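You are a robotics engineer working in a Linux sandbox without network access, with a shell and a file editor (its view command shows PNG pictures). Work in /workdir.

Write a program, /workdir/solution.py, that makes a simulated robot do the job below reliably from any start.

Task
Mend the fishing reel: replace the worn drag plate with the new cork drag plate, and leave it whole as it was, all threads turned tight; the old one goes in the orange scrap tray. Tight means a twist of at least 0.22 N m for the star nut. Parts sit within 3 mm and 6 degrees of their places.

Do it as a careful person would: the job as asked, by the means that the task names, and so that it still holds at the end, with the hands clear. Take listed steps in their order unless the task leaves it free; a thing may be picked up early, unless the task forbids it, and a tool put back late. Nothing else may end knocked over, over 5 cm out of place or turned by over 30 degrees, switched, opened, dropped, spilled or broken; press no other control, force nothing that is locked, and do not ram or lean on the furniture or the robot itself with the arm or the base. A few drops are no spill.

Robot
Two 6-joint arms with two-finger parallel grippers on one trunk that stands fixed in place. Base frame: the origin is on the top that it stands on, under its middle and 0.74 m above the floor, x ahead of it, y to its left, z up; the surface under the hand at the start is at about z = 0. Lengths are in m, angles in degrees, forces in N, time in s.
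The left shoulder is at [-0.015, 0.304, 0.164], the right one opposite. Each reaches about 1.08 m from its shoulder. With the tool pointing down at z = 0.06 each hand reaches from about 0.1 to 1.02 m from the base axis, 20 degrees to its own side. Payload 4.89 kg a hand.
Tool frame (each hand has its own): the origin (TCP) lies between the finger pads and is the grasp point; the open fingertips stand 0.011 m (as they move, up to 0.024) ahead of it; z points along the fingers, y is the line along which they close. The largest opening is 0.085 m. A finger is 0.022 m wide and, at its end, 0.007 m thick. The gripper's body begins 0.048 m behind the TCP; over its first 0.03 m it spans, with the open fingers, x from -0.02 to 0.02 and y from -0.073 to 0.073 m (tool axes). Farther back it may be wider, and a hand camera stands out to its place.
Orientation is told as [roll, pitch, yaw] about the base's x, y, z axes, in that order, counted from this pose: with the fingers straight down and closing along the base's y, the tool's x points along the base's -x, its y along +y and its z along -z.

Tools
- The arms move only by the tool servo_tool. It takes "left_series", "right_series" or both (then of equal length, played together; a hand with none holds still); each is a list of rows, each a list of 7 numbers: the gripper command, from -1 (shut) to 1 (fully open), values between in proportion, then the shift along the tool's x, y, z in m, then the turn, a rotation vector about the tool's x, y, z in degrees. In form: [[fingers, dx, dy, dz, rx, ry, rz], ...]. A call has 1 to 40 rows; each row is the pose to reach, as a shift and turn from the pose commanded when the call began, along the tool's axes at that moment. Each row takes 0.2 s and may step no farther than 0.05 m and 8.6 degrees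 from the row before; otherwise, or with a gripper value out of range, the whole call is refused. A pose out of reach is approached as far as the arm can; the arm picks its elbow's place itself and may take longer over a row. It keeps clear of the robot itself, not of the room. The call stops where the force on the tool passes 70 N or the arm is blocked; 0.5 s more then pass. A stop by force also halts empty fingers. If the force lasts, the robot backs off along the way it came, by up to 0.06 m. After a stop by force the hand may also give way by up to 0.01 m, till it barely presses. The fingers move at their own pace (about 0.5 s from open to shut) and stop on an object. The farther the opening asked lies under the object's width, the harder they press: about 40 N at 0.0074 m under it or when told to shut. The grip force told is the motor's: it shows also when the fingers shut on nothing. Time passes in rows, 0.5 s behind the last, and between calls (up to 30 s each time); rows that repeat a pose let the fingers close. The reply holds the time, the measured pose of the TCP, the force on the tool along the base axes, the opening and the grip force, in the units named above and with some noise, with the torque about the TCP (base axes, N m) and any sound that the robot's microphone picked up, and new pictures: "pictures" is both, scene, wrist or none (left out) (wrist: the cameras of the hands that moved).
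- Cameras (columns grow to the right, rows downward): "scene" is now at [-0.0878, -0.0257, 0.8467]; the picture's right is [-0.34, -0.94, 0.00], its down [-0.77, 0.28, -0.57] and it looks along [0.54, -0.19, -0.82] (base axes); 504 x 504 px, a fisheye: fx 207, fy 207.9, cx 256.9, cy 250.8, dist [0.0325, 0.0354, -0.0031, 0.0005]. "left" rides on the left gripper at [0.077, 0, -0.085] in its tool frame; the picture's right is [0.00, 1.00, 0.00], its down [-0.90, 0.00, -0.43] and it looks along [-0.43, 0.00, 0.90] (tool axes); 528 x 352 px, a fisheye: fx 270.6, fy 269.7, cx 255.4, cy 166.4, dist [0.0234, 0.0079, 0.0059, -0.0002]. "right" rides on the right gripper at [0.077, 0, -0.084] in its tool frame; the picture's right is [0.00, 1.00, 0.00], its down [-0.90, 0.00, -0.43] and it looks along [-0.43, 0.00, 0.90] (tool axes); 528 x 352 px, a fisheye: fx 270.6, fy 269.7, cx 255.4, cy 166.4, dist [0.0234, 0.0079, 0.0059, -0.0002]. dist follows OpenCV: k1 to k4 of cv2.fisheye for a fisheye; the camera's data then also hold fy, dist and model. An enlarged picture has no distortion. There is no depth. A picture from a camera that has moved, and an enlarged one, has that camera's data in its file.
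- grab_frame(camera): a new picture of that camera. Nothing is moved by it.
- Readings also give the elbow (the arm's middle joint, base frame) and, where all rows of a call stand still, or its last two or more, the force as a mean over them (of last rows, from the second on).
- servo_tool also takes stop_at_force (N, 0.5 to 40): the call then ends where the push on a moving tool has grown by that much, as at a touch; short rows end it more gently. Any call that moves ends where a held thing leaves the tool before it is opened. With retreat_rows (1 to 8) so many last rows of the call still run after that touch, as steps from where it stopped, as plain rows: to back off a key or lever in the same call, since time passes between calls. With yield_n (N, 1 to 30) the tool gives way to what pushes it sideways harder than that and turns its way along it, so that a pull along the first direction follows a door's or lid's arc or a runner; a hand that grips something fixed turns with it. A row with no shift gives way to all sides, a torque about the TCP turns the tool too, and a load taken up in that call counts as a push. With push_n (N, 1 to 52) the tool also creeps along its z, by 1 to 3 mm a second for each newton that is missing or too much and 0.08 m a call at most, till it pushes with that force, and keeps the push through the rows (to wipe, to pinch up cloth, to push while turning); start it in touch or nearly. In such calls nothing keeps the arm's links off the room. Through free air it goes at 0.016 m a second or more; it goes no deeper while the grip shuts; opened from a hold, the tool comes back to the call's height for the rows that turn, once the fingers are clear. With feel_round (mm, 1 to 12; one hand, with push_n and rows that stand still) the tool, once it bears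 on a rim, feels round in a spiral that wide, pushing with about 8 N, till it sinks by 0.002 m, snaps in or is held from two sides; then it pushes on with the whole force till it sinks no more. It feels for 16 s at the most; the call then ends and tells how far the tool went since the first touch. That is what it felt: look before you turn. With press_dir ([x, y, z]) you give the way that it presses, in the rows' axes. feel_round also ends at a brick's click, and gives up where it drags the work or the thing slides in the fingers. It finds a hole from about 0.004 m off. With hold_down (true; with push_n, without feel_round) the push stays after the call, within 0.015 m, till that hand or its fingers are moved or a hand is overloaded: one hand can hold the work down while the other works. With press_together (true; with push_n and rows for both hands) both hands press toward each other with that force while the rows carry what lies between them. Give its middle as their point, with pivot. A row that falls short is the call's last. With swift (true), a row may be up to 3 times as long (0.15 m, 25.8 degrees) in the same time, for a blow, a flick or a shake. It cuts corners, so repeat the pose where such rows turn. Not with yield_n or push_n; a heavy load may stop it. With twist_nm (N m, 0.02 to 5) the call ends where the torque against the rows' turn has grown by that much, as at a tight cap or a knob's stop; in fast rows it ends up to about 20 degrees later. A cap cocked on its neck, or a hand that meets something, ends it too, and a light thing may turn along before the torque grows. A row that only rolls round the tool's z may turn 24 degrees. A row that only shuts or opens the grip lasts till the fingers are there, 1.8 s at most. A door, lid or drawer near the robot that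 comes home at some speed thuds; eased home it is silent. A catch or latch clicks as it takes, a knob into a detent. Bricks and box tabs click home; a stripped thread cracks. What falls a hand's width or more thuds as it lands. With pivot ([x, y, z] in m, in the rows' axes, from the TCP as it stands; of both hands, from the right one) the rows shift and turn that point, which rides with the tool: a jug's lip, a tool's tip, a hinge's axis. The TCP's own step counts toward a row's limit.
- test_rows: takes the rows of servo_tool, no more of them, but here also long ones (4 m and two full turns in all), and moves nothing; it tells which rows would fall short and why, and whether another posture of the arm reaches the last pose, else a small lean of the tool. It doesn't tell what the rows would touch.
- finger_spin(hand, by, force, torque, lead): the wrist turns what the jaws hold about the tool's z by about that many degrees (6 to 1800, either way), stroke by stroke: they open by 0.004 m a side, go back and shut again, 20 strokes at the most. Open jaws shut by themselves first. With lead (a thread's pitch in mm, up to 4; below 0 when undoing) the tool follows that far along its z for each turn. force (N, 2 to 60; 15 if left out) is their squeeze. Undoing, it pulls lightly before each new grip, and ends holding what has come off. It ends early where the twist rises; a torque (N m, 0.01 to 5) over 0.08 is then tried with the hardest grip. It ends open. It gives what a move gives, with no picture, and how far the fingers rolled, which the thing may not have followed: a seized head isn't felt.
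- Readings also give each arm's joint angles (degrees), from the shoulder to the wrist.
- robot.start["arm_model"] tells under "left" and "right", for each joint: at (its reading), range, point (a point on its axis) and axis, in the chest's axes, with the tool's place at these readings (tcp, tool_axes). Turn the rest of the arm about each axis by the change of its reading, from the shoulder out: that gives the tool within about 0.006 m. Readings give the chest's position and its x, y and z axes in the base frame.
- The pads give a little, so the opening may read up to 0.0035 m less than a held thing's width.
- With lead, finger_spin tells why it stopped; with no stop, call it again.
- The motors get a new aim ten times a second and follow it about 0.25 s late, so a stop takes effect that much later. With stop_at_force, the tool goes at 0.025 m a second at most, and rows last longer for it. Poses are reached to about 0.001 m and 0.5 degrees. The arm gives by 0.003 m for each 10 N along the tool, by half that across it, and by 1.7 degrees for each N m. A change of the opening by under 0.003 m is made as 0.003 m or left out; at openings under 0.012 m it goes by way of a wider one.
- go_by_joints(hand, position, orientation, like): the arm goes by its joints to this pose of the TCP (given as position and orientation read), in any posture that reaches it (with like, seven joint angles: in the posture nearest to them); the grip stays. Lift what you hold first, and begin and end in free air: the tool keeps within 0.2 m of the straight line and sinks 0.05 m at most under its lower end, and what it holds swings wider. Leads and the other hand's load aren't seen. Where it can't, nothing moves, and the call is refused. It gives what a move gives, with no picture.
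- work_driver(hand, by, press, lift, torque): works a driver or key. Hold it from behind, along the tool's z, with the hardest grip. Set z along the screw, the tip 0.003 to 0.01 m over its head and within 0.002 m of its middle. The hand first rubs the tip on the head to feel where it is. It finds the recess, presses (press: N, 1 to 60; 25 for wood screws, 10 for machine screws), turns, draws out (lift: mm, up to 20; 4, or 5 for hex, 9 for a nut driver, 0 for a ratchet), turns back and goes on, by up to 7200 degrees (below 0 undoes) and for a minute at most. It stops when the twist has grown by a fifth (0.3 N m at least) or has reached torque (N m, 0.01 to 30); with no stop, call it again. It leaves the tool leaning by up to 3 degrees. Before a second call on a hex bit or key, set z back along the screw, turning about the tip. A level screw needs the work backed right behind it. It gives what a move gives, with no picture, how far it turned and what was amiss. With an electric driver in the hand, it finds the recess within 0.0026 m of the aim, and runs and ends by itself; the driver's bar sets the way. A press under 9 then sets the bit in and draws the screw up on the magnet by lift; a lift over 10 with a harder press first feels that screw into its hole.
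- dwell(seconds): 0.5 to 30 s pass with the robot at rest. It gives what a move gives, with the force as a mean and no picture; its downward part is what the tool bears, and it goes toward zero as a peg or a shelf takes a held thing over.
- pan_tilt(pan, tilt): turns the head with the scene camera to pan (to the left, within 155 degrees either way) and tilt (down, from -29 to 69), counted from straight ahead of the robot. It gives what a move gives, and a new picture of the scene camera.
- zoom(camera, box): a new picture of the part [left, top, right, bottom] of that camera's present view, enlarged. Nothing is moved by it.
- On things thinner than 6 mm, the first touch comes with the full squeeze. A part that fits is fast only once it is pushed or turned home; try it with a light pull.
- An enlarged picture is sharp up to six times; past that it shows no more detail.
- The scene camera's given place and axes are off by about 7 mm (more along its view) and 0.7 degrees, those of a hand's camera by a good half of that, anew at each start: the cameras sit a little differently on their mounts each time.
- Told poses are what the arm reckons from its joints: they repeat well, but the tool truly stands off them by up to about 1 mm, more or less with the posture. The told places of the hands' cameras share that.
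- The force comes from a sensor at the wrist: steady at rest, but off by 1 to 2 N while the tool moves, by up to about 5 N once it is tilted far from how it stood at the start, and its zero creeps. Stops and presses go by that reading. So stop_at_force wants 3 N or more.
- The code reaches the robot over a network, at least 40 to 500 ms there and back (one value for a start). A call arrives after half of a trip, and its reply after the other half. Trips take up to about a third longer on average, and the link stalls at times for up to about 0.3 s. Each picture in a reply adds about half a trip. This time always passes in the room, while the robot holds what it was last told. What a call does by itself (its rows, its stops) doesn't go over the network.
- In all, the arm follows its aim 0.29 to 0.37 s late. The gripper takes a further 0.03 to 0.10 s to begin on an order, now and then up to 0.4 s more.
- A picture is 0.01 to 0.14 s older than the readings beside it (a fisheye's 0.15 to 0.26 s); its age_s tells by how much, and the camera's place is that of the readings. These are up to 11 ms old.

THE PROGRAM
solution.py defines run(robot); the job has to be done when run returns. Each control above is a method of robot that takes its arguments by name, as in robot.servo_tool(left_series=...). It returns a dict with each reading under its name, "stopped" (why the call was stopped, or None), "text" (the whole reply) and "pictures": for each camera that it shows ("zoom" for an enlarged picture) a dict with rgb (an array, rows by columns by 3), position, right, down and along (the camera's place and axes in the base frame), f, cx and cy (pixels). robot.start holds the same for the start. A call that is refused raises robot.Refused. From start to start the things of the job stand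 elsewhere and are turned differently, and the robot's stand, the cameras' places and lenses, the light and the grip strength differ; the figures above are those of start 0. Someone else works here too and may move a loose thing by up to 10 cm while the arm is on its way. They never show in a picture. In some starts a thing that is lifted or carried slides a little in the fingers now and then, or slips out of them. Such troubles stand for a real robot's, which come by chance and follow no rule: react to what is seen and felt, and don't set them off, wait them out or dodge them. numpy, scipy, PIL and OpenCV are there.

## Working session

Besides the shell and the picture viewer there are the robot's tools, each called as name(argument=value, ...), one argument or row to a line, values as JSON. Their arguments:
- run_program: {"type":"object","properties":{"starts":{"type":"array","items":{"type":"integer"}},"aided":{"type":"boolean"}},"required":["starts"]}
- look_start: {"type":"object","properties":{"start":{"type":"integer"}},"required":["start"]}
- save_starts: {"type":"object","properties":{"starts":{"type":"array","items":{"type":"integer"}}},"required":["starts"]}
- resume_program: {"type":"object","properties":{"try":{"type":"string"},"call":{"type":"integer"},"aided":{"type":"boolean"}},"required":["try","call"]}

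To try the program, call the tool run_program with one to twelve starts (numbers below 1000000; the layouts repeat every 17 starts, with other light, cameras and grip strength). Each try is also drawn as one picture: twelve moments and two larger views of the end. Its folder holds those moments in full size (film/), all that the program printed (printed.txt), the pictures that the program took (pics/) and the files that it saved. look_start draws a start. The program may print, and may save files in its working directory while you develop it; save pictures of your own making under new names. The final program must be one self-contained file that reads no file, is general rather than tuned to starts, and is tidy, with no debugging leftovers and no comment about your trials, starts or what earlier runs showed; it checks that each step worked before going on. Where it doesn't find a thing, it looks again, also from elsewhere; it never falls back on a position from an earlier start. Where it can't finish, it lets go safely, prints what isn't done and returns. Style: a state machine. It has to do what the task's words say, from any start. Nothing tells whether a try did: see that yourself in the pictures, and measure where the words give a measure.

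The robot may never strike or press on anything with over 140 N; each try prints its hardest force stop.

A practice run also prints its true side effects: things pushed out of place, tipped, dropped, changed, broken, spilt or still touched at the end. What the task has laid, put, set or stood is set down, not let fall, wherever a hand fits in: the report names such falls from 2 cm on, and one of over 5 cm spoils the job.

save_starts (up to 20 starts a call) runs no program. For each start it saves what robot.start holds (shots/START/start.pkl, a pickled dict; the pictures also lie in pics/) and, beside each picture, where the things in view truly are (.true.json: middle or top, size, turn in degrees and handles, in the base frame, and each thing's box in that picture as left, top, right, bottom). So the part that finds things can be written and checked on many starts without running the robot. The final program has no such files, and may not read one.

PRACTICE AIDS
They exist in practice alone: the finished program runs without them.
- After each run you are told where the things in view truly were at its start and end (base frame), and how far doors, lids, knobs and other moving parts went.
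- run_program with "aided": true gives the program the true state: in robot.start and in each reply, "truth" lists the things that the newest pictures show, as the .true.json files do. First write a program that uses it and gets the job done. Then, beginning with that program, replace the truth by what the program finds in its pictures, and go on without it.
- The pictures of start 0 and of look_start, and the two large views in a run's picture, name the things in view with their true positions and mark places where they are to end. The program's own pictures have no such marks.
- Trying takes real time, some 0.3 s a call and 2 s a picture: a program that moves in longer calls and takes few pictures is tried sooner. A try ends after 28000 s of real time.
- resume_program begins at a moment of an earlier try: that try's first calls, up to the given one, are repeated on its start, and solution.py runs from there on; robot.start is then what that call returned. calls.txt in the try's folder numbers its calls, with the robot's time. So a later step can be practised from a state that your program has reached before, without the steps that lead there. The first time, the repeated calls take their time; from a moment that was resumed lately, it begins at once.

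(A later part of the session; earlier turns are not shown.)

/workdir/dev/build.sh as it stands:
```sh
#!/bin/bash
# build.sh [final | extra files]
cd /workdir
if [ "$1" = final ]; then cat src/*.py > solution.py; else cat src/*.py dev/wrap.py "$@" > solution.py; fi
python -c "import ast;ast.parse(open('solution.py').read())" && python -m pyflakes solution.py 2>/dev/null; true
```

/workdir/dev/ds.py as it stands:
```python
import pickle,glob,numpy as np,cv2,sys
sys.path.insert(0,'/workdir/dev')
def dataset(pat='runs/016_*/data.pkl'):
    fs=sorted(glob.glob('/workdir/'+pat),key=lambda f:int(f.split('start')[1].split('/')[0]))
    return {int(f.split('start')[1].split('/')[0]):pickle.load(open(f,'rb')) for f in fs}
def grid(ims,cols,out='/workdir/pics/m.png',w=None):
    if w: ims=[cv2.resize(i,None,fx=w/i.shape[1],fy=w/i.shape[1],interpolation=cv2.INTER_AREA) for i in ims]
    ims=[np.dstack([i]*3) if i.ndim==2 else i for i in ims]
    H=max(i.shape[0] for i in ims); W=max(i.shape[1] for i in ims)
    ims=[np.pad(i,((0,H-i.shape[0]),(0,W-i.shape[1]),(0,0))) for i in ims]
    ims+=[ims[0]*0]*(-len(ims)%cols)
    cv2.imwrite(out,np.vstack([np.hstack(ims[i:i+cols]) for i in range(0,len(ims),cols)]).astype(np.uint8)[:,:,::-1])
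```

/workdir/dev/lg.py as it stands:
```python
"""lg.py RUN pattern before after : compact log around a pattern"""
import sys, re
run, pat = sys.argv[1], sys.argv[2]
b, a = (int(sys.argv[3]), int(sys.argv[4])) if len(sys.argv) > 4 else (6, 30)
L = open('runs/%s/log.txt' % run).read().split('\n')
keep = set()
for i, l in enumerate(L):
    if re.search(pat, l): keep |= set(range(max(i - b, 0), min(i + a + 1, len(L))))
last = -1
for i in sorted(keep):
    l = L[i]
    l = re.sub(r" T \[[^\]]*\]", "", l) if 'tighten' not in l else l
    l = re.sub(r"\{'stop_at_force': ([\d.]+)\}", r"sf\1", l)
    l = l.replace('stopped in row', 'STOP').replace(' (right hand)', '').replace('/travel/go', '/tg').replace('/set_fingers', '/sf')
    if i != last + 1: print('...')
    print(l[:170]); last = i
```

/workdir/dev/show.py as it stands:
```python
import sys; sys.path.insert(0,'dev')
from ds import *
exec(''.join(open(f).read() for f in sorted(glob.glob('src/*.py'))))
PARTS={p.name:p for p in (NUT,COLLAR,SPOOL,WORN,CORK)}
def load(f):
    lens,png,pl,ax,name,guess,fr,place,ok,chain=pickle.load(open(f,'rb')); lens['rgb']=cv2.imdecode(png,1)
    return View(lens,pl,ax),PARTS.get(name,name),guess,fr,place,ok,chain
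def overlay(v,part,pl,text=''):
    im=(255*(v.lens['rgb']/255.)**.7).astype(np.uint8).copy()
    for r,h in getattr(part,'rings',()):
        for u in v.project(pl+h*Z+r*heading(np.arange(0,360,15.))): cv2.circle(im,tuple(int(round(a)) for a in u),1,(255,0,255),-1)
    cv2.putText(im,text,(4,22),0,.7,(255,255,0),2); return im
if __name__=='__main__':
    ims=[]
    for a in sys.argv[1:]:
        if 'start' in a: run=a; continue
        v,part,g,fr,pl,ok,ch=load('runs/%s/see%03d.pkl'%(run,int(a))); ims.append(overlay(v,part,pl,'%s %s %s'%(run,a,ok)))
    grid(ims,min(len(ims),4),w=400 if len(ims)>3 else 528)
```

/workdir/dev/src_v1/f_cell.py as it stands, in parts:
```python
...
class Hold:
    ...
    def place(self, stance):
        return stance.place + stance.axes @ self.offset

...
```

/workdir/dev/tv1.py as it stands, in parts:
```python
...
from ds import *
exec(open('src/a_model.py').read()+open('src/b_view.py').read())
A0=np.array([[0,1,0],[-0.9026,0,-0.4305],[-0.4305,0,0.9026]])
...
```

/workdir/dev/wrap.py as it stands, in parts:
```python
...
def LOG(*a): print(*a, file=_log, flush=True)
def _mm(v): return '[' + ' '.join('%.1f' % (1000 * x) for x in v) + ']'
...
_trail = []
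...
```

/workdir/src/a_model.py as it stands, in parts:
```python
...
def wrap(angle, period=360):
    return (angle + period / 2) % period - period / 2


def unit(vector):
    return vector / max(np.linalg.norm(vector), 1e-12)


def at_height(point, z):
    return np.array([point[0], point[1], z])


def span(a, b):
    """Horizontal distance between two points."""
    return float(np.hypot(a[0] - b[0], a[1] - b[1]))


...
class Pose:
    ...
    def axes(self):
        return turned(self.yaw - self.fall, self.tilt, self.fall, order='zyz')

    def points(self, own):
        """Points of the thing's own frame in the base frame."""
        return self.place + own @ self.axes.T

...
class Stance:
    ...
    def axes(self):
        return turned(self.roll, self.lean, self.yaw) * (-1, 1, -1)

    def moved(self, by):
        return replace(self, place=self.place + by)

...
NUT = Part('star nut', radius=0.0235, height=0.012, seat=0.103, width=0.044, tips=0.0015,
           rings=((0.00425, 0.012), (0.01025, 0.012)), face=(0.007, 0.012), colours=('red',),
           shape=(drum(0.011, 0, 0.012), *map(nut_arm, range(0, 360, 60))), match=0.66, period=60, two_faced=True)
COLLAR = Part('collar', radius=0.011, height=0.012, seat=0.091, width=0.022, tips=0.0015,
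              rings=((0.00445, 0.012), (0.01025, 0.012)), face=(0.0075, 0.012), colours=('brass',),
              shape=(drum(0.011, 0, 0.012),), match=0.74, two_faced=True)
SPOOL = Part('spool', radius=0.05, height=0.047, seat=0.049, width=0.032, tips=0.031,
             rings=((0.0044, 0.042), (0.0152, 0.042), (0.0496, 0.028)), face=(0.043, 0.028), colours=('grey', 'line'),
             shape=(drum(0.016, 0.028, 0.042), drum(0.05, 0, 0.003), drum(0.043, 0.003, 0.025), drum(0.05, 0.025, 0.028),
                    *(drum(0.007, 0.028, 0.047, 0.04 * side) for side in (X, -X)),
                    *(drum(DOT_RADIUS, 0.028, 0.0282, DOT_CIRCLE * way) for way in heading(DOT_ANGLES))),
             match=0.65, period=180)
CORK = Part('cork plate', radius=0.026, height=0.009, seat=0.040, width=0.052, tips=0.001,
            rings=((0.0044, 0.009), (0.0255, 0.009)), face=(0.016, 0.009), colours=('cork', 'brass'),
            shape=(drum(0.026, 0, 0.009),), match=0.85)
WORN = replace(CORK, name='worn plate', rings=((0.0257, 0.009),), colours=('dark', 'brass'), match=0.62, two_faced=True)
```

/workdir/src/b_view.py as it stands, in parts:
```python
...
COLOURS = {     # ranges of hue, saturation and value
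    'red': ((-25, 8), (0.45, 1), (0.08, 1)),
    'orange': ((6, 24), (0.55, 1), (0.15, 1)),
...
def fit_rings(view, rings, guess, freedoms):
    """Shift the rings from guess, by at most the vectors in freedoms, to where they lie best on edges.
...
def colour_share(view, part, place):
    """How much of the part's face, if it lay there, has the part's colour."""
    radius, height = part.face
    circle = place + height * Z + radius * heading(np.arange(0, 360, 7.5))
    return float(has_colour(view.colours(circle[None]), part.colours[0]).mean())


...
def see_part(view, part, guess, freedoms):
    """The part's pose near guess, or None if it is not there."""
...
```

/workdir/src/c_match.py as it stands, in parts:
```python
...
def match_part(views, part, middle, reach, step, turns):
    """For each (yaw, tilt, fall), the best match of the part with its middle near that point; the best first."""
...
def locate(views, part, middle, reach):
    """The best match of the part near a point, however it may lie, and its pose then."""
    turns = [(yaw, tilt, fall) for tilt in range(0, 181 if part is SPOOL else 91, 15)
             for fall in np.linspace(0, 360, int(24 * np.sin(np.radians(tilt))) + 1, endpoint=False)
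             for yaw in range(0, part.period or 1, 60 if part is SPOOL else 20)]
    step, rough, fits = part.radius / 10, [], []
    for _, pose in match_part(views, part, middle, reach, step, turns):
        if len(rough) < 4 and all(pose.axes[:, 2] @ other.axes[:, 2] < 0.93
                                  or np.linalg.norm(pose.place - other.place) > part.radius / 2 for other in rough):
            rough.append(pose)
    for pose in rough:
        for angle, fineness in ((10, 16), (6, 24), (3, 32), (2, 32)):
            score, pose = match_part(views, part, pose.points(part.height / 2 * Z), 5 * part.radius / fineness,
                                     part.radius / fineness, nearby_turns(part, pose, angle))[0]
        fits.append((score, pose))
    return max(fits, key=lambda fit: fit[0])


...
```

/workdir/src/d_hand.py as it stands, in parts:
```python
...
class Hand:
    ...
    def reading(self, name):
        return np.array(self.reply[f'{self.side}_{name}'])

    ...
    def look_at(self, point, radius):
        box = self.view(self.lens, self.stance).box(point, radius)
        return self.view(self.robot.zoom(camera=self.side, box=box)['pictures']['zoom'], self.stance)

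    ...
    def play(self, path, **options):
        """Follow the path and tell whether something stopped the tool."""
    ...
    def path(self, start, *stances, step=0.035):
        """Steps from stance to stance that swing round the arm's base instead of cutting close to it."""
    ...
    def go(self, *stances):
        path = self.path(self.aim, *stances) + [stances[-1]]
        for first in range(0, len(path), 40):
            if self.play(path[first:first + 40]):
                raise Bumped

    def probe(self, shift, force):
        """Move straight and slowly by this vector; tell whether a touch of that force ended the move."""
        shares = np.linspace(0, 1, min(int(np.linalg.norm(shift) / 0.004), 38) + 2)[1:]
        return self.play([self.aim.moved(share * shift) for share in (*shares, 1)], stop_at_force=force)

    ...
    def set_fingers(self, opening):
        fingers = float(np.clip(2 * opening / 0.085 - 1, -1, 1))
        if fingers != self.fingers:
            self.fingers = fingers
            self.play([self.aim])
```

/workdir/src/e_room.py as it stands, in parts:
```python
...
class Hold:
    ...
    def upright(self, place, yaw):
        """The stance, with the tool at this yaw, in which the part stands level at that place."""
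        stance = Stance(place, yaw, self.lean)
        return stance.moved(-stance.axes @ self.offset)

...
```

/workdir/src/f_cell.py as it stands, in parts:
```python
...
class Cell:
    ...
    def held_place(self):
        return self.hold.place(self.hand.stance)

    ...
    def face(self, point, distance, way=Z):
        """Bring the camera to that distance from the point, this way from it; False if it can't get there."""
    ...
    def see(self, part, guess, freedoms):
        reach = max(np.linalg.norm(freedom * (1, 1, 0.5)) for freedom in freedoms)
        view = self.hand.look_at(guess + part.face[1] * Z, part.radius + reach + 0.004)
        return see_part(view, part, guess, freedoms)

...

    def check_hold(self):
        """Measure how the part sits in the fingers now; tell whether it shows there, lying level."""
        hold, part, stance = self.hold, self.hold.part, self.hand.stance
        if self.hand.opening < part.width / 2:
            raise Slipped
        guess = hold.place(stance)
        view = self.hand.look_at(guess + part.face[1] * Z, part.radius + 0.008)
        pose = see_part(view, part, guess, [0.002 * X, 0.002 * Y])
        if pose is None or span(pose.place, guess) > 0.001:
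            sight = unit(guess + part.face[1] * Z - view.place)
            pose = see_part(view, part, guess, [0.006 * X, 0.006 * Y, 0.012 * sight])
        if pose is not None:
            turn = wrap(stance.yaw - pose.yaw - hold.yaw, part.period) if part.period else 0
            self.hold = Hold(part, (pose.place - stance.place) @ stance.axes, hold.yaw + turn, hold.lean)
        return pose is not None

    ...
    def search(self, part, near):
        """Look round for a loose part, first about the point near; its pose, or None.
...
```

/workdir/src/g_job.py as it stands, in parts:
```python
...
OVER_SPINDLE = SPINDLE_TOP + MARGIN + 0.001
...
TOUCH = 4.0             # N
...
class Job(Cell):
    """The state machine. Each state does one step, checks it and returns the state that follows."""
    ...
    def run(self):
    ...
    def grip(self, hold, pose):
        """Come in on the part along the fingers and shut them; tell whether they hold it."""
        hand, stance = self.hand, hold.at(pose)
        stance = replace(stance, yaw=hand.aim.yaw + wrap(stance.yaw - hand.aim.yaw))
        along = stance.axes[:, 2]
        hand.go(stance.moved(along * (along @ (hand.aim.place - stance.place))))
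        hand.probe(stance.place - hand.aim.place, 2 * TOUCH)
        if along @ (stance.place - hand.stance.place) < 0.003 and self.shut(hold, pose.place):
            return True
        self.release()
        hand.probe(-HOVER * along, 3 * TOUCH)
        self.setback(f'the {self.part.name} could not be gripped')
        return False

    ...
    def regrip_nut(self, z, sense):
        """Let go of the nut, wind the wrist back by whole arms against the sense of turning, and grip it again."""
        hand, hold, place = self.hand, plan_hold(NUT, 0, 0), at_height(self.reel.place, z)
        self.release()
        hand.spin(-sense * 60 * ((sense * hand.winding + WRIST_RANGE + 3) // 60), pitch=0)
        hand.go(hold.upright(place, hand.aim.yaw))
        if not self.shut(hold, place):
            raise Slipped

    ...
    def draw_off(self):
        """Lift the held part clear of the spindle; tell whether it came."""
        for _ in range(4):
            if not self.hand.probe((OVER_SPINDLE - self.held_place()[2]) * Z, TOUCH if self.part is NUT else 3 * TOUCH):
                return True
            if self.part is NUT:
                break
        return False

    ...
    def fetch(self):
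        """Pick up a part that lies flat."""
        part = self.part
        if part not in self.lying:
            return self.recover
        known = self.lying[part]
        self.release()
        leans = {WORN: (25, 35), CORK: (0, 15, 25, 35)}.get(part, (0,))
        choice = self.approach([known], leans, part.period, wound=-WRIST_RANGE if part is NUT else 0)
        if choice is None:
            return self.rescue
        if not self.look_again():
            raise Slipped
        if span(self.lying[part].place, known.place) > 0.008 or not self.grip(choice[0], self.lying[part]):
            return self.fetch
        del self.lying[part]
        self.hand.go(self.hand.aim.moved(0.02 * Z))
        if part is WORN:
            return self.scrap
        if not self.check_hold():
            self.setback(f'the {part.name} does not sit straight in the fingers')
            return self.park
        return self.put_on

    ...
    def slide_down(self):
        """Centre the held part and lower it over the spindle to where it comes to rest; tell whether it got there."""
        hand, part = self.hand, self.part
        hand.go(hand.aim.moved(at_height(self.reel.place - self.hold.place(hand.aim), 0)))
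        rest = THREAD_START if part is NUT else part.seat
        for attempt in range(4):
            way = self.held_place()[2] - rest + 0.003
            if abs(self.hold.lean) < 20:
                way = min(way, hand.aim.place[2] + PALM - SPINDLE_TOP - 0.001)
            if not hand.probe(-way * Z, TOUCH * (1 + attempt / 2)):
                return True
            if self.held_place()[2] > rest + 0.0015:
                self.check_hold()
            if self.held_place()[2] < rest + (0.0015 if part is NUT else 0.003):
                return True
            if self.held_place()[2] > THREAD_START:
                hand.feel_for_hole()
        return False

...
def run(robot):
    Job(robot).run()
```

run_program(
  starts=[0],
)

```text
start 0: the program ran to its end; ended at 130 s after 64 calls; force stops 0; side effects: none; picture: runs/025_start0/film.png
truly, at the start (base frame, m): new cork drag plate middle [0.234, -0.204, 0.005], turned 114.0 degrees; reel spool middle [0.18, -0.102, 0.072], turned -45.0 degrees; brass collar middle [0.18, -0.102, 0.097], turned -45.0 degrees; star nut middle [0.18, -0.102, 0.109], turned -45.0 degrees; scrap top [0.364, -0.412, 0.004], turned -47.0 degrees; reel leaflet middle [0.37, 0.003, 0.133], turned -47.0 degrees; blue fishing line spool middle [0.742, -0.191, 0.011], turned -45.0 degrees; orange scrap tray middle [0.364, -0.412, 0.01], turned -47.0 degrees
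truly, at the end (base frame, m): new cork drag plate middle [0.234, -0.204, 0.005], turned 114.0 degrees; reel spool middle [0.18, -0.102, 0.072], turned -45.0 degrees; brass collar middle [0.18, -0.102, 0.097], turned -45.0 degrees; star nut middle [0.18, -0.102, 0.109], turned -45.0 degrees; scrap top [0.364, -0.412, 0.004], turned -47.0 degrees; reel leaflet middle [0.37, 0.003, 0.133], turned -47.0 degrees; orange scrap tray middle [0.364, -0.412, 0.01], turned -47.0 degrees
t=130 calls=64 setbacks=0
```

```bash
cd /workdir && grep -v 'experiment/go \|survey\|calibrate' runs/025_start0/log.txt | sed 's/{.*}//' | cut -c1-260
```

```text
   likely1 cork plate 2 [234.0 -206.0 4.5] [250.0 -58.0 4.5] [322.0 -70.0 74.5] [254.0 -242.0 94.5] [254.0 -102.0 64.5]
   mount [2.2 -1.2 -3.8] [ 0.15 -0.04 -0.  ] [180.3 -102.8 0.0] 315.25 misfit 0.140
   mount [2.1 -1.0 -3.7] [ 0.07 -0.06  0.01] [180.3 -102.8 0.0] 315.28 misfit 0.151
25 40.5 experiment/release/set_fingers 1  [180.9 -113.8 144.6] [-0.1, 0.2, 164.5] F [-0.2, 0.7, 0.3] T [-0.12, -0.03, 0.02] w62.0 f0 j-120  
27 45.1 experiment/travel/go 18  [180.3 -103.1 160.1] [-0.2, 0.0, 30.0] F [0.1, 0.0, 0.4] T [0.02, 0.01, -0.02] w62.0 f0 j16  
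28 46.3 experiment 0  [180.2 -102.9 150.3] [-0.2, 0.0, 30.1] F [-0.5, -0.4, 0.8] T [0.08, -0.05, 0.0] w62.0 f0 j16  
target [180.3 -102.8 150.0] err [-0.1 -0.1 0.3]
mean [-0.27  0.02  0.08  0.02  0.    0.1 ] sd [0.24 0.15 0.08 0.13 0.   0.  ]
33 58.1 experiment 0  [182.4 -103.3 150.2] [0.1, 0.0, 30.1] F [-0.6, -0.3, 0.6] T [0.04, -0.07, 0.03] w62.0 f0 j16  
target [182.3 -102.8 150.0] err [0.1 -0.5 0.2]
mean [ 0.08 -0.11  0.08  0.1   0.    0.1 ] sd [0.11 0.29 0.15 0.   0.   0.  ]
40 73.9 experiment/travel/go 13  [180.1 -102.6 160.0] [0.2, 24.9, 100.0] F [0.8, 1.2, 0.6] T [-0.17, 0.09, -0.04] w62.0 f0 j-39  
41 75.0 experiment 0  [180.1 -102.3 149.8] [0.2, 24.9, 99.9] F [-0.1, 1.1, 1.3] T [-0.11, -0.04, 0.0] w62.0 f0 j-39  
target [180.3 -102.8 150.0] err [-0.2 0.5 -0.2]
mean [ 0.11 -0.11  0.08  0.   -0.1  -0.1 ] sd [0.   0.25 0.26 0.   0.   0.  ]
46 86.7 experiment 0  [182.7 -102.8 149.4] [0.0, 24.9, 99.9] F [0.8, 1.7, 0.3] T [-0.26, 0.08, -0.04] w62.0 f0 j-39  
target [182.3 -102.8 150.0] err [0.4 -0.0 -0.6]
mean [ 0.08 -0.28  0.05  0.   -0.1  -0.1 ] sd [0.04 0.19 0.15 0.   0.   0.  ]
53 104.4 experiment/travel/go 22  [180.0 -102.8 160.2] [-0.1, -0.2, -40.0] F [0.0, 0.0, 0.4] T [0.01, -0.01, 0.01] w62.0 f0 j86  
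54 105.6 experiment 0  [179.9 -103.0 126.9] [0.0, 0.0, -40.0] F [0.1, 0.6, 0.6] T [-0.05, 0.0, 0.01] w62.0 f0 j86  
target [180.3 -102.8 127.0] err [-0.4 -0.2 -0.1]
mean [-0.04 -0.31  0.    0.1   0.   -0.  ] sd [0.11 0.34 0.24 0.   0.   0.  ]
59 117.3 experiment 0  [182.3 -103.2 126.9] [0.1, 0.0, -40.0] F [0.0, 0.1, 0.4] T [-0.01, -0.02, 0.01] w62.0 f0 j86  
target [182.3 -102.8 127.0] err [0.0 -0.4 -0.1]
mean [-0.22 -0.08  0.08  0.1   0.   -0.  ] sd [0.23 0.25 0.13 0.   0.   0.  ]
```

```bash
cd /workdir && python dev/lg.py 024_start12 '== lift_off collar call 87' 0 8; python dev/lg.py 024_start12 '== fetch cork plate call 146' 0 18;  python dev/lg.py 024_start12 'see37' 1 34; python dev/lg.py 024_start2 '== fetch cork plate call 133' 0 12; python dev/show.py 024_start12 37 38 39 40 41 42 43 44
```

```text
...
== lift_off collar call 87
88 154.4 lift_off/draw_off/probe 11 sf12.0 [304.9 -149.9 129.8] [0.1, 0.1, 60.2] F [0.9, -0.2, 0.1] w7.7 f37 j-34 STOP 6: the force on the tool changed by as much as was 
89 155.5 lift_off/draw_off/probe 7 sf12.0 [304.9 -149.9 129.8] [0.1, 0.1, 60.2] F [-1.0, -0.3, 0.5] w7.7 f37 j-34 STOP 3: the force on the tool changed by as much as was 
90 156.8 lift_off/draw_off/probe 7 sf12.0 [304.9 -149.9 129.8] [0.1, 0.1, 60.2] F [0.7, 0.0, -1.2] w7.7 f37 j-34 STOP 3: the force on the tool changed by as much as was a
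91 157.9 lift_off/draw_off/probe 7 sf12.0 [304.9 -149.9 129.8] [0.1, 0.1, 60.2] F [0.6, 0.4, -1.7] w7.7 f37 j-34 STOP 3: the force on the tool changed by as much as was a
92 159.1 lift_off/release/sf 1  [304.9 -149.8 129.8] [0.1, 0.1, 60.2] F [0.0, 0.1, 0.2] w40.3 f0 j-34  
93 160.2 lift_off/rise/go 2  [304.8 -149.9 159.9] [0.1, 0.1, 60.2] F [0.4, -0.4, 0.2] w40.3 f0 j-34  
== take_off collar call 93
96 161.5 take_off/grip_on_spindle/approach/tg 2  [304.9 -150.1 146.9] [0.1, 0.1, 60.2] F [0.1, -0.6, -0.1] w40.3 f0 j-34  
...
== fetch cork plate call 146
147   test right hand would fall short: row 10, 11 (row 10: the arm would meet the robot's body; short by 0.023 m and 4.0 degrees; no clear posture reaches the l
148   test right hand would fall short: row 12, 13 (row 12: the arm would meet the robot's body; short by 0.016 m and 2.0 degrees; no clear posture reaches the l
149   test right hand would fall short: row 16, 17 (row 16: the arm would meet the robot's body; short by 0.022 m and 1.0 degrees; no clear posture reaches the l
151   test right hand would fall short: row 11, 12 (row 11: the arm would meet the robot's body; short by 0.026 m and 0.0 degrees; no clear posture reaches the l
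154 236.0 fetch/approach/tg 11  [144.0 -264.1 52.2] [0.0, 25.1, 45.0] F [0.3, 0.5, 2.0] w70.1 f0 j-17  
   see18 fetch/look_again/see_lying/see cork plate OK [130.0 -275.7 0.0] off [-2.7 0.3 0.0] edge [0.84 0.8 ] col 1.00 yaw 0.0
156 237.4 fetch/grip/go 2  [142.0 -263.2 52.4] [0.0, 25.1, 44.9] F [0.4, 0.2, 2.2] w70.1 f0 j-16  
157 239.9 fetch/grip/probe 9 sf8.0 [132.5 -272.5 24.5] [0.0, 25.1, 44.9] F [0.2, 0.6, 2.2] w70.1 f0 j-17  
158 241.7 fetch/grip/shut/sf 1  [132.5 -272.5 24.6] [0.1, 25.1, 44.9] F [0.0, 0.7, 2.3] w51.2 f37 j-17  
159 242.8 fetch/go 2  [131.6 -272.9 45.1] [0.1, 25.0, 44.9] F [0.3, 0.5, 1.5] w4.8 f4 j-17 STOP 2: the held thing left the tool; the commanded pose is now the measured on
!! fetch Slipped()
== recover cork plate call 159
160 244.3 recover/release/sf 1  [131.6 -272.9 45.0] [0.1, 25.1, 44.9] F [-0.2, 0.6, 1.5] w70.4 f0 j-17  
161 245.4 recover/rise/go 2  [131.6 -272.8 75.1] [0.1, 25.0, 44.9] F [-0.1, 0.3, 1.5] w70.4 f0 j-17  
163 247.3 recover/search/viewpoints/face/tg 5  [167.3 -253.9 196.1] [0.0, 19.8, 29.9] F [-0.5, 0.6, 1.1] w70.4 f0 j-9  
166 251.3 recover/search/viewpoints/face/tg 15  [239.3 -208.6 177.5] [0.2, 0.0, 119.9] F [0.3, 0.0, 0.1] w70.4 f0 j-99  
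169 254.9 recover/search/viewpoints/face/tg 13  [62.4 -165.7 177.4] [0.0, 0.0, -149.9] F [0.5, 0.2, -0.2] w70.4 f0 j-152  
   likely19 cork plate 3 [130.0 -274.0 4.5] [-42.0 -130.0 84.5] [-6.0 -154.0 104.5] [-46.0 -46.0 84.5] [-82.0 -118.0 64.5]
...
252 352.8 fetch/go 2  [250.4 -50.5 43.2] [0.0, 0.1, 74.6] F [0.1, -0.4, -0.3] w43.5 f37 j-31  
   see37 fetch/check_hold star nut NO [250.4 -50.1 19.7] off [-0.2 -0.2 0.0] edge [0.84 0.65] col 0.44 
   see38 fetch/check_hold star nut OK [248.9 -55.2 25.6] off [-1.6 -5.3 5.9] edge [0.53 0.63] col 0.50 yaw 14.5
== put_on star nut call 253
255 357.6 put_on/tg 16  [300.9 -149.9 145.0] [0.4, -0.3, 179.9] F [0.0, 0.2, 0.0] w43.5 f37 j-153  
   see39 put_on/check_hold star nut OK [305.7 -150.0 127.4] off [-0.0 0.2 0.0] edge [0.57 0.6 ] col 1.00 yaw -0.1
257 358.7 put_on/slide_down/go 1  [300.9 -149.8 145.0] [0.4, -0.3, 179.8] F [0.1, 0.4, 0.1] w43.5 f37 j-153  
258 360.1 put_on/slide_down/probe 6 sf4.0 [301.4 -149.7 137.9] [0.3, -0.2, 179.8] F [0.1, 0.0, 1.0] w43.5 f36 j-153 STOP 4: the force on the tool changed by as much as wa
   see40 put_on/slide_down/check_hold star nut OK [306.2 -149.9 120.3] off [0.0 -0.1 0.0] edge [0.54 0.6 ] col 1.00 yaw -0.0
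260 368.8 put_on/slide_down/feel_for_hole 2 {'push_n': 8, 'feel_round': 4, 'press_dir': [0.0, 0.0, 1.0]} [305.3 -150.1 133.9] [0.1, 0.0, -179.8] F [0.7, 1.5, 0.7] w43.5 f
261 369.9 put_on/slide_down/probe 4 sf6.0 [305.3 -150.0 133.9] [0.1, 0.0, -179.8] F [0.3, 0.4, 0.5] w43.5 f36 j-154 STOP 3: the force on the tool changed by as much as wa
   see41 put_on/slide_down/check_hold star nut OK [310.6 -150.1 116.3] off [0.4 -0.0 0.0] edge [0.53 0.6 ] col 1.00 yaw 0.6
263 375.1 put_on/slide_down/feel_for_hole 2 {'push_n': 8, 'feel_round': 4, 'press_dir': [-4.235164736271502e-22, -0.0017453283658983088, 0.9999984769132877]} [305.3 -150.
264 376.3 put_on/slide_down/probe 4 sf8.0 [305.3 -150.1 133.7] [0.0, 0.1, -179.8] F [-0.4, -0.4, 0.8] w43.5 f36 j-154 STOP 3: the force on the tool changed by as much as 
   see42 put_on/slide_down/check_hold star nut OK [310.4 -150.2 116.1] off [-0.2 0.0 0.0] edge [0.52 0.59] col 1.00 yaw 0.4
266 380.3 put_on/slide_down/feel_for_hole 2 {'push_n': 8, 'feel_round': 4, 'press_dir': [-0.0017453283658983088, 0.0, 0.9999984769132877]} [305.3 -150.1 133.7] [0.0, 0.0,
267 381.6 put_on/slide_down/probe 4 sf10.0 [305.3 -150.1 133.7] [0.0, 0.0, 179.7] F [0.1, -0.1, 0.6] w43.5 f36 j-154 STOP 3: the force on the tool changed by as much as w
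   see43 put_on/slide_down/check_hold star nut OK [310.3 -150.2 116.1] off [-0.0 0.0 0.0] edge [0.52 0.61] col 1.00 yaw -0.0
269 386.3 put_on/slide_down/feel_for_hole 2 {'push_n': 8, 'feel_round': 4, 'press_dir': [0.0, 0.0, 1.0]} [305.3 -150.1 133.6] [0.1, 0.1, 179.2] F [0.3, -0.5, 0.4] w44.2 f
270 387.4 put_on/draw_off/probe 4 sf4.0 [305.4 -150.0 133.7] [0.1, 0.2, 179.2] F [-0.3, -0.2, 0.1] w43.5 f37 j-153 STOP 2: the force on the tool changed by as much as was
== park star nut call 270
272 390.4 park/set_down/tg 10  [244.9 -49.5 52.0] [0.0, 0.2, -179.9] F [-0.3, 0.0, 0.3] w43.5 f36 j-136  
273 393.0 park/set_down/probe 11 sf4.0 [244.4 -49.2 23.3] [0.0, 0.2, -179.9] F [0.2, 0.4, 1.1] w43.5 f36 j-135 STOP 10: the force on the tool changed by as much as was as
274 394.1 park/set_down/release/sf 1  [244.3 -49.2 23.3] [0.0, 0.2, -179.9] F [-0.2, -0.7, 0.8] w62.7 f0 j-135  
275 395.2 park/set_down/rise/go 2  [244.8 -49.8 53.4] [0.0, 0.2, -179.9] F [-0.1, -0.2, -0.5] w62.7 f0 j-136  
   see44 park/look_again/see_lying/see star nut OK [244.4 -49.2 0.0] off [-5.1 0.1 0.0] edge [0.8 0.6] col 1.00 yaw 0.5
== fetch star nut call 276
279 396.8 fetch/approach/tg 2  [244.0 -49.6 53.1] [0.0, 0.2, -179.4] F [0.4, -0.1, -0.1] w62.7 f0 j-136  
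   see45 fetch/look_again/see_lying/see star nut OK [244.4 -49.5 0.0] off [0.0 -0.2 0.0] edge [0.78 0.57] col 1.00 yaw 0.5
281 398.0 fetch/grip/go 1  [244.0 -49.6 53.1] [0.0, 0.2, -179.4] F [0.2, -0.5, -0.3] w62.7 f0 j-136  
282 400.5 fetch/grip/probe 9 sf8.0 [244.5 -49.1 23.3] [0.0, 0.2, -179.4] F [0.2, -0.3, 0.2] w62.7 f0 j-136  
283 402.2 fetch/grip/shut/sf 1  [244.5 -49.1 23.4] [0.0, 0.2, -179.4] F [0.0, -0.1, 0.4] w44.2 f37 j-136  
284 403.3 fetch/go 2  [244.1 -49.2 43.3] [0.0, 0.2, -179.4] F [-0.2, -0.2, -0.3] w44.2 f37 j-136  
   see46 fetch/check_hold star nut OK [244.2 -49.4 19.9] off [0.2 -0.2 0.0] edge [0.8  0.62] col 1.00 yaw 1.1
== put_on star nut call 285
287 406.4 put_on/tg 10  [305.0 -148.9 150.6] [0.1, 0.1, -179.8] F [-0.4, -0.2, -0.1] w44.2 f37 j-154  
...
== fetch cork plate call 133
135   test right hand would fall short: row 21, 22 (row 21: the arm would meet the robot's body; short by 0.03 m and 0.0 degrees; no clear posture reaches the la
138 224.2 fetch/approach/tg 19  [222.4 -303.8 53.2] [-0.2, 15.1, 15.1] F [0.4, -0.2, 1.2] w70.0 f0 j-15  
   see16 fetch/look_again/see_lying/see cork plate OK [209.7 -312.0 0.0] off [-3.2 -5.4 0.0] edge [0.75 0.72] col 1.00 yaw 0.0
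140 225.7 fetch/grip/go 2  [219.4 -309.3 54.2] [-0.2, 15.1, 15.2] F [0.2, 0.5, 1.0] w70.0 f0 j-16  
141 228.0 fetch/grip/probe 9 sf8.0 [213.2 -311.3 29.6] [-0.2, 15.1, 15.2] F [-0.2, 0.6, 1.7] w70.0 f0 j-17  right hand out of reach, approached as far as the arm can: row
142 230.5 fetch/grip/probe 9 sf12.0 [220.2 -309.6 58.9] [-0.2, 15.1, 15.2] F [0.2, 0.2, 0.8] w70.0 f0 j-16  
== fetch cork plate call 142
144   test right hand would fall short: row 2, 3 (row 2: the arm would meet the robot's body; short by 0.008 m and 0.0 degrees; no clear posture reaches the last
147 232.6 fetch/approach/tg 3  [218.0 -307.0 53.8] [-0.2, 15.0, 29.6] F [-0.4, 0.2, 0.8] w70.0 f0 j-26  
   see17 fetch/look_again/see_lying/see cork plate OK [209.6 -312.4 0.0] off [-0.1 -0.4 0.0] edge [0.77 0.71] col 1.00 yaw 0.0
149 234.1 fetch/grip/go 2  [217.9 -307.0 53.8] [-0.2, 15.0, 29.6] F [-0.2, 0.1, 0.6] w70.0 f0 j-26  
150 236.6 fetch/grip/probe 9 sf8.0 [211.4 -311.5 24.4] [-0.2, 15.1, 29.6] F [-0.3, 0.0, 1.7] w70.0 f0 j-27  
```

View /workdir/pics/m.png

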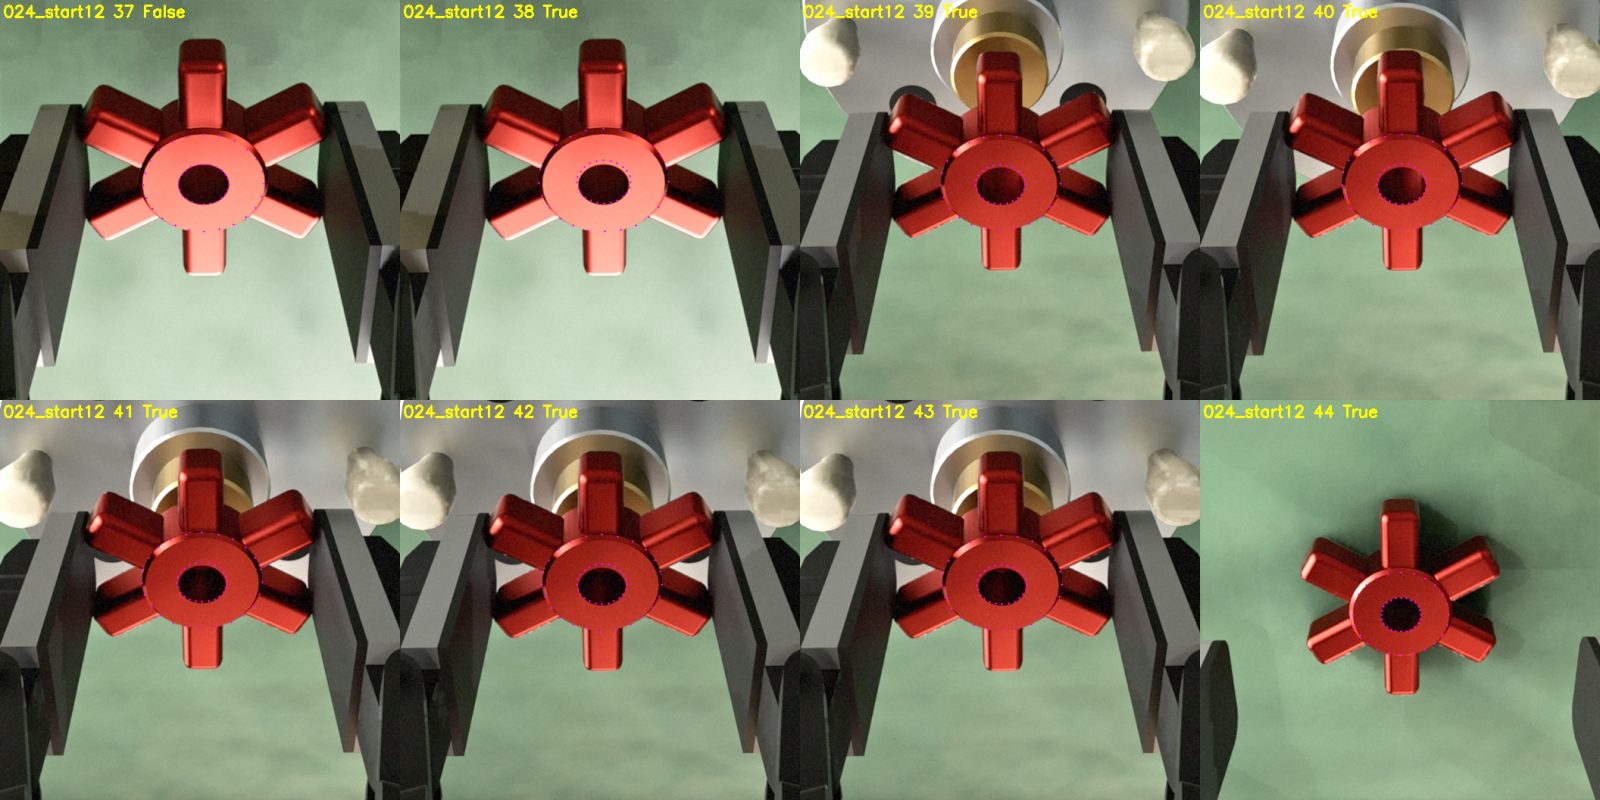

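```bash
cd /workdir
python - <<'E'
import re
def sub(p, old, new, n=1):
    s=open(p).read(); assert s.count(old)>=1, old; open(p,'w').write(s.replace(old,new))
sub('src/a_model.py',"(0.0255, 0.009))","(0.02535, 0.0083))")
sub('src/a_model.py',"(0.0496, 0.028))","(0.04965, 0.0274))")
sub('src/b_view.py',"'red': ((-25, 8), (0.45, 1), (0.08, 1)),","'red': ((-25, 8), (0.3, 1), (0.08, 1)),")
sub('src/d_hand.py','''    def probe(self, shift, force):''','''    def settle(self, stance):
        """Go to a stance close by, by its absolute pose: rows only count on from the last, and contacts make them drift."""
        try:
            self.reply = self.robot.go_by_joints(
                hand=self.side, position=stance.place.tolist(), like=self.reading('joint angles').tolist(),
                orientation=[float(angle) for angle in (stance.roll, stance.lean, wrap(stance.yaw))])
        except self.robot.Refused:
            return self.go(stance)
        self.aim = self.stance if self.reply['stopped'] else stance
        if self.reply['stopped']:
            raise Slipped if 'left the tool' in self.reply['stopped'] else Bumped

    def probe(self, shift, force):''')
sub('src/g_job.py',"        hand.go(stance.moved(along * (along @ (hand.aim.place - stance.place))))","        hand.settle(stance.moved(along * (along @ (hand.aim.place - stance.place))))")
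sub('src/g_job.py',"        hand.go(hold.upright(place, hand.aim.yaw))","        hand.settle(hold.upright(place, hand.aim.yaw))")
sub('src/g_job.py',"        hand.go(hand.aim.moved(at_height(self.reel.place - self.hold.place(hand.aim), 0)))",
 "        hand.settle(self.hold.upright(at_height(self.reel.place, OVER_SPINDLE), hand.aim.yaw))")
sub('src/g_job.py',"""            if self.held_place()[2] > rest + 0.0015:
                self.check_hold()
""","""            if self.held_place()[2] > rest + 0.0015 and not self.check_hold():
                break
""")
sub('src/g_job.py',"""            if not self.hand.probe((OVER_SPINDLE - self.held_place()[2]) * Z, TOUCH if self.part is NUT else 3 * TOUCH):
                return True
            if self.part is NUT:
                break
        return False""","""            caught = self.hand.probe((OVER_SPINDLE - self.held_place()[2]) * Z, TOUCH if self.part is NUT else 3 * TOUCH)
            self.feel_hold()
            if not caught or self.part is NUT:
                break
        return not caught""")
sub('src/g_job.py',"known.place) > 0.008","known.place) > 0.005")
sub('src/f_cell.py','''    def check_hold(self):
        """Measure how the part sits in the fingers now; tell whether it shows there, lying level."""
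        hold, part, stance = self.hold, self.hold.part, self.hand.stance
        if self.hand.opening < part.width / 2:
            raise Slipped
        guess = hold.place(stance)
        view = self.hand.look_at(guess + part.face[1] * Z, part.radius + 0.008)
        pose = see_part(view, part, guess, [0.002 * X, 0.002 * Y])
        if pose is None or span(pose.place, guess) > 0.001:
            sight = unit(guess + part.face[1] * Z - view.place)
            pose = see_part(view, part, guess, [0.006 * X, 0.006 * Y, 0.012 * sight])
''','''    def feel_hold(self):
        if self.hand.opening < self.hold.part.width / 2:
            raise Slipped

    def check_hold(self):
        """Measure how far the part has slid down or up in the fingers; tell whether it shows there, lying level."""
        self.feel_hold()
        hold, part, stance = self.hold, self.hold.part, self.hand.stance
        pose = self.see(part, hold.place(stance), [0.01 * Z, 0.0007 * stance.axes[:, 1]])
''')
sub('src/c_match.py',"""    for pose in rough:
        for angle""","""    for pose in rough:
        turns = [(yaw, pose.tilt, pose.fall) for yaw in range(0, part.period or 1, 10)]
        _, pose = match_part(views, part, pose.points(part.height / 2 * Z), 2 * step, step, turns)[0]
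        for angle""")
E
grep -h ' OK ' runs/02[34]_start*/log.txt runs/019_start*/log.txt | python -c "
import sys,re,collections,numpy as np
d=collections.defaultdict(list)
for l in sys.stdin:
    m=re.search(r'see\d+ (\S+) (.*) OK .*edge \[(.*)\] col ([\d.]+)',l)
    k=(m[2],'hold' if 'hold' in m[1] else 'spin' if 'spindle' in m[1] else 'ly'); e=list(map(float,m[3].split())); d[k].append((min(e[-1],np.mean(e)),float(m[4])))
for k,v in sorted(d.items()): v=np.array(v); print(k,len(v),'edge',np.sort(v[:,0])[:4].round(2),'col',np.sort(v[:,1])[:4])
"
cat > dev/tr2.py <<'E'
import sys; sys.path.insert(0,'dev')
from show import *
import collections
d=collections.defaultdict(list)
for f in sorted(glob.glob('runs/02[34]_start*/see*.pkl')+glob.glob('runs/019_start*/see*.pkl')):
    try: v,part,g,fr,pl,ok,ch=load(f)
    except Exception as e: continue
    if not hasattr(part,'name'): continue
    k='hold' if 'hold' in ch else 'spin' if 'spindle' in ch else 'ly'
    if k=='hold':
        if len(fr)==3: continue
        fr=[0.01*Z,0.0007*unit(v.axes[0]*(1,1,0))]
    p,e=fit_rings(v,part.rings,g,fr); e=min(e[-1],e.mean()); c=colour_share(v,part,p); ok2=e>=.25 and c>=.45
    if ok2!=ok or (k=='hold' and np.linalg.norm(p-g)>.001): print(f[5:],ch[-30:],part.name,ok,ok2,(1000*(p-g)).round(1),round(e,2),round(c,2))
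    if ok2: d[part.name,k].append((e,c,1000*(p-g)[2]))
for k,v in sorted(d.items()): v=np.array(v); print(k,len(v),'edge',np.sort(v[:,0])[:4].round(2),'col',np.sort(v[:,1])[:4].round(2),'dz',np.median(v[:,2]).round(2))
E
python dev/tr2.py
```

```text
('collar', 'hold') 37 edge [0.52 0.53 0.53 0.54] col [0.88 1.   1.   1.  ]
('collar', 'ly') 22 edge [0.57 0.58 0.59 0.59] col [1. 1. 1. 1.]
('collar', 'spin') 31 edge [0.4  0.4  0.45 0.47] col [0.79 0.81 0.81 0.81]
('cork plate', 'hold') 31 edge [0.25 0.27 0.29 0.3 ] col [0.81 0.83 1.   1.  ]
('cork plate', 'ly') 42 edge [0.27 0.31 0.45 0.45] col [1. 1. 1. 1.]
('cork plate', 'spin') 14 edge [0.4  0.42 0.43 0.43] col [0.88 0.88 0.88 1.  ]
('spool', 'hold') 40 edge [0.41 0.42 0.42 0.44] col [0.67 0.67 0.67 0.67]
('spool', 'ly') 22 edge [0.46 0.5  0.52 0.53] col [0.79 0.85 0.85 0.88]
('spool', 'spin') 28 edge [0.4  0.4  0.4  0.41] col [0.77 0.83 0.85 0.85]
('star nut', 'hold') 42 edge [0.5  0.55 0.55 0.56] col [0.5 1.  1.  1. ]
('star nut', 'ly') 22 edge [0.3  0.37 0.37 0.48] col [0.79 1.   1.   1.  ]
('star nut', 'spin') 27 edge [0.45 0.49 0.5  0.53] col [1. 1. 1. 1.]
('worn plate', 'hold') 16 edge [0.34 0.38 0.38 0.39] col [1. 1. 1. 1.]
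('worn plate', 'ly') 13 edge [0.37 0.38 0.4  0.42] col [1. 1. 1. 1.]
('worn plate', 'spin') 13 edge [0.34 0.4  0.42 0.52] col [0.88 0.9  0.92 0.94]
019_start0/see007.pkl lift_off/check_hold spool False True [ 0.   0.  -1.9] 0.46 0.79
019_start10/see009.pkl lift_off/check_hold worn plate True True [ 0.  -0.1 -2.3] 0.59 1.0
019_start13/see009.pkl lift_off/check_hold worn plate True True [ 0.1 -0.2 -3.2] 0.52 1.0
019_start15/see009.pkl lift_off/check_hold worn plate True True [ 0.   0.  -1.3] 0.55 1.0
019_start16/see010.pkl lift_off/check_hold worn plate True True [-0.2  0.3 -2.2] 0.51 1.0
019_start16/see013.pkl fetch/check_hold cork plate True True [-0.   0.1  1.1] 0.64 1.0
019_start16/see014.pkl put_on/slide_down/check_hold cork plate True True [ 0.  -0.1 -1.2] 0.54 1.0
019_start2/see009.pkl lift_off/check_hold worn plate True True [ 0.  -0.1 -1.6] 0.44 1.0
019_start8/see013.pkl park/set_down/check_hold spool False False [ 0.   0.4 -6.9] 0.09 0.73
019_start8/see016.pkl lift_off/check_hold worn plate True True [ 0.2 -0.2 -1.6] 0.3 1.0
023_start0/see004.pkl lift_off/check_hold star nut True True [-0.   0.1 -2.7] 0.66 1.0
023_start0/see014.pkl lift_off/check_hold worn plate True True [-0.   0.  -2.2] 0.63 1.0
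024_start12/see011.pkl lift_off/check_hold spool False True [ 0.1  0.  -1.4] 0.42 0.94
024_start12/see015.pkl lift_off/check_hold worn plate True True [ 0.   0.  -3.1] 0.5 1.0
024_start13/see013.pkl lift_off/check_hold worn plate True True [ 0.2 -0.2 -2.6] 0.53 1.0
024_start15/see013.pkl lift_off/check_hold worn plate True True [ 0.1 -0.  -2.3] 0.56 1.0
024_start2/see013.pkl lift_off/check_hold worn plate True True [ 0.  -0.1 -2.7] 0.56 1.0
024_start4/see013.pkl lift_off/check_hold worn plate True True [ 0.  -0.1 -3.2] 0.62 1.0
024_start8/see015.pkl lift_off/check_hold worn plate True True [ 0.2  0.  -2.5] 0.45 1.0
024_start8/see020.pkl put_on/check_hold cork plate False True [-0.1 -0.   0.1] 0.43 1.0
024_start8/see022.pkl put_on/slide_down/check_hold cork plate True False [-0.1 -0.  -1.3] 0.13 1.0
024_start8/see035.pkl put_on/slide_down/check_hold cork plate False True [ 0.1 -0.3  0.4] 0.41 1.0
('collar', 'hold') 37 edge [0.52 0.53 0.54 0.55] col [0.88 1.   1.   1.  ] dz 0.0
('collar', 'ly') 22 edge [0.57 0.58 0.59 0.59] col [1. 1. 1. 1.] dz 0.0
('collar', 'spin') 31 edge [0.4  0.4  0.45 0.47] col [0.79 0.81 0.81 0.81] dz -3.74
('cork plate', 'hold') 29 edge [0.37 0.41 0.41 0.42] col [0.81 0.83 1.   1.  ] dz 0.3
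('cork plate', 'ly') 42 edge [0.43 0.44 0.62 0.62] col [1. 1. 1. 1.] dz 0.0
('cork plate', 'spin') 14 edge [0.41 0.43 0.43 0.43] col [0.88 0.88 0.88 1.  ] dz -18.7
('spool', 'hold') 40 edge [0.42 0.42 0.42 0.42] col [0.65 0.67 0.67 0.67] dz 0.16
('spool', 'ly') 22 edge [0.5  0.51 0.52 0.52] col [0.79 0.85 0.85 0.88] dz 0.0
('spool', 'spin') 28 edge [0.4  0.4  0.4  0.41] col [0.77 0.83 0.85 0.85] dz -18.12
('star nut', 'hold') 40 edge [0.5  0.55 0.55 0.56] col [1. 1. 1. 1.] dz 0.0
('star nut', 'ly') 22 edge [0.31 0.37 0.37 0.48] col [0.79 1.   1.   1.  ] dz 0.0
('star nut', 'spin') 27 edge [0.45 0.49 0.5  0.53] col [1. 1. 1. 1.] dz -4.51
('worn plate', 'hold') 13 edge [0.3  0.44 0.45 0.5 ] col [1. 1. 1. 1.] dz -2.3
('worn plate', 'ly') 13 edge [0.37 0.38 0.4  0.42] col [1. 1. 1. 1.] dz 0.0
('worn plate', 'spin') 13 edge [0.34 0.4  0.42 0.52] col [0.88 0.9  0.92 0.94] dz -6.62
```

```bash
cd /workdir && python - <<'E'
def sub(p, old, new, n=1):
    s=open(p).read(); assert s.count(old)>=1, old; open(p,'w').write(s.replace(old,new))
sub('src/a_model.py',"rings=((0.0257, 0.009),)","rings=((0.0256, 0.0068),)")
E
cat > dev/x4.py <<'E'


# ======== dev: let go of carried parts at random, to exercise the recovery
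DROP_P, DROP_MAX, DROP_PARTS = 0.5, 5, (NUT, COLLAR, SPOOL, CORK, WORN)
def experiment(job):
    rng = np.random.default_rng(int(job.robot.start['pictures']['right']['rgb'].sum()) + 1)
    hand, go, drops = job.hand, job.hand.go, []
    def _go(*stances):
        caller = _sys._getframe(1).f_code.co_name, _sys._getframe(2).f_code.co_name
        if (job.hold and caller[0] == 'travel' and job.part in DROP_PARTS and len(drops) < DROP_MAX and drops.count(job.part) < 2
                and abs(job.hold.lean) < 30 and rng.random() < DROP_P * (0.4 if job.part is SPOOL else 1)):
            path = hand.path(hand.aim, *stances); k = rng.integers(1, len(path) + 1)
            for first in range(0, k, 40): hand.play(path[first:min(k, first + 40)])
            drops.append(job.part); hand.set_fingers(job.part.width + 0.004)
            LOG('DROP', job.part.name, _mm(job.held_place())); _trail.append('DROP')
            raise Slipped
        go(*stances)
    hand.go = _go
    Job.run(job)
E
dev/build.sh dev/x4.py
```

```text
(no output)
```

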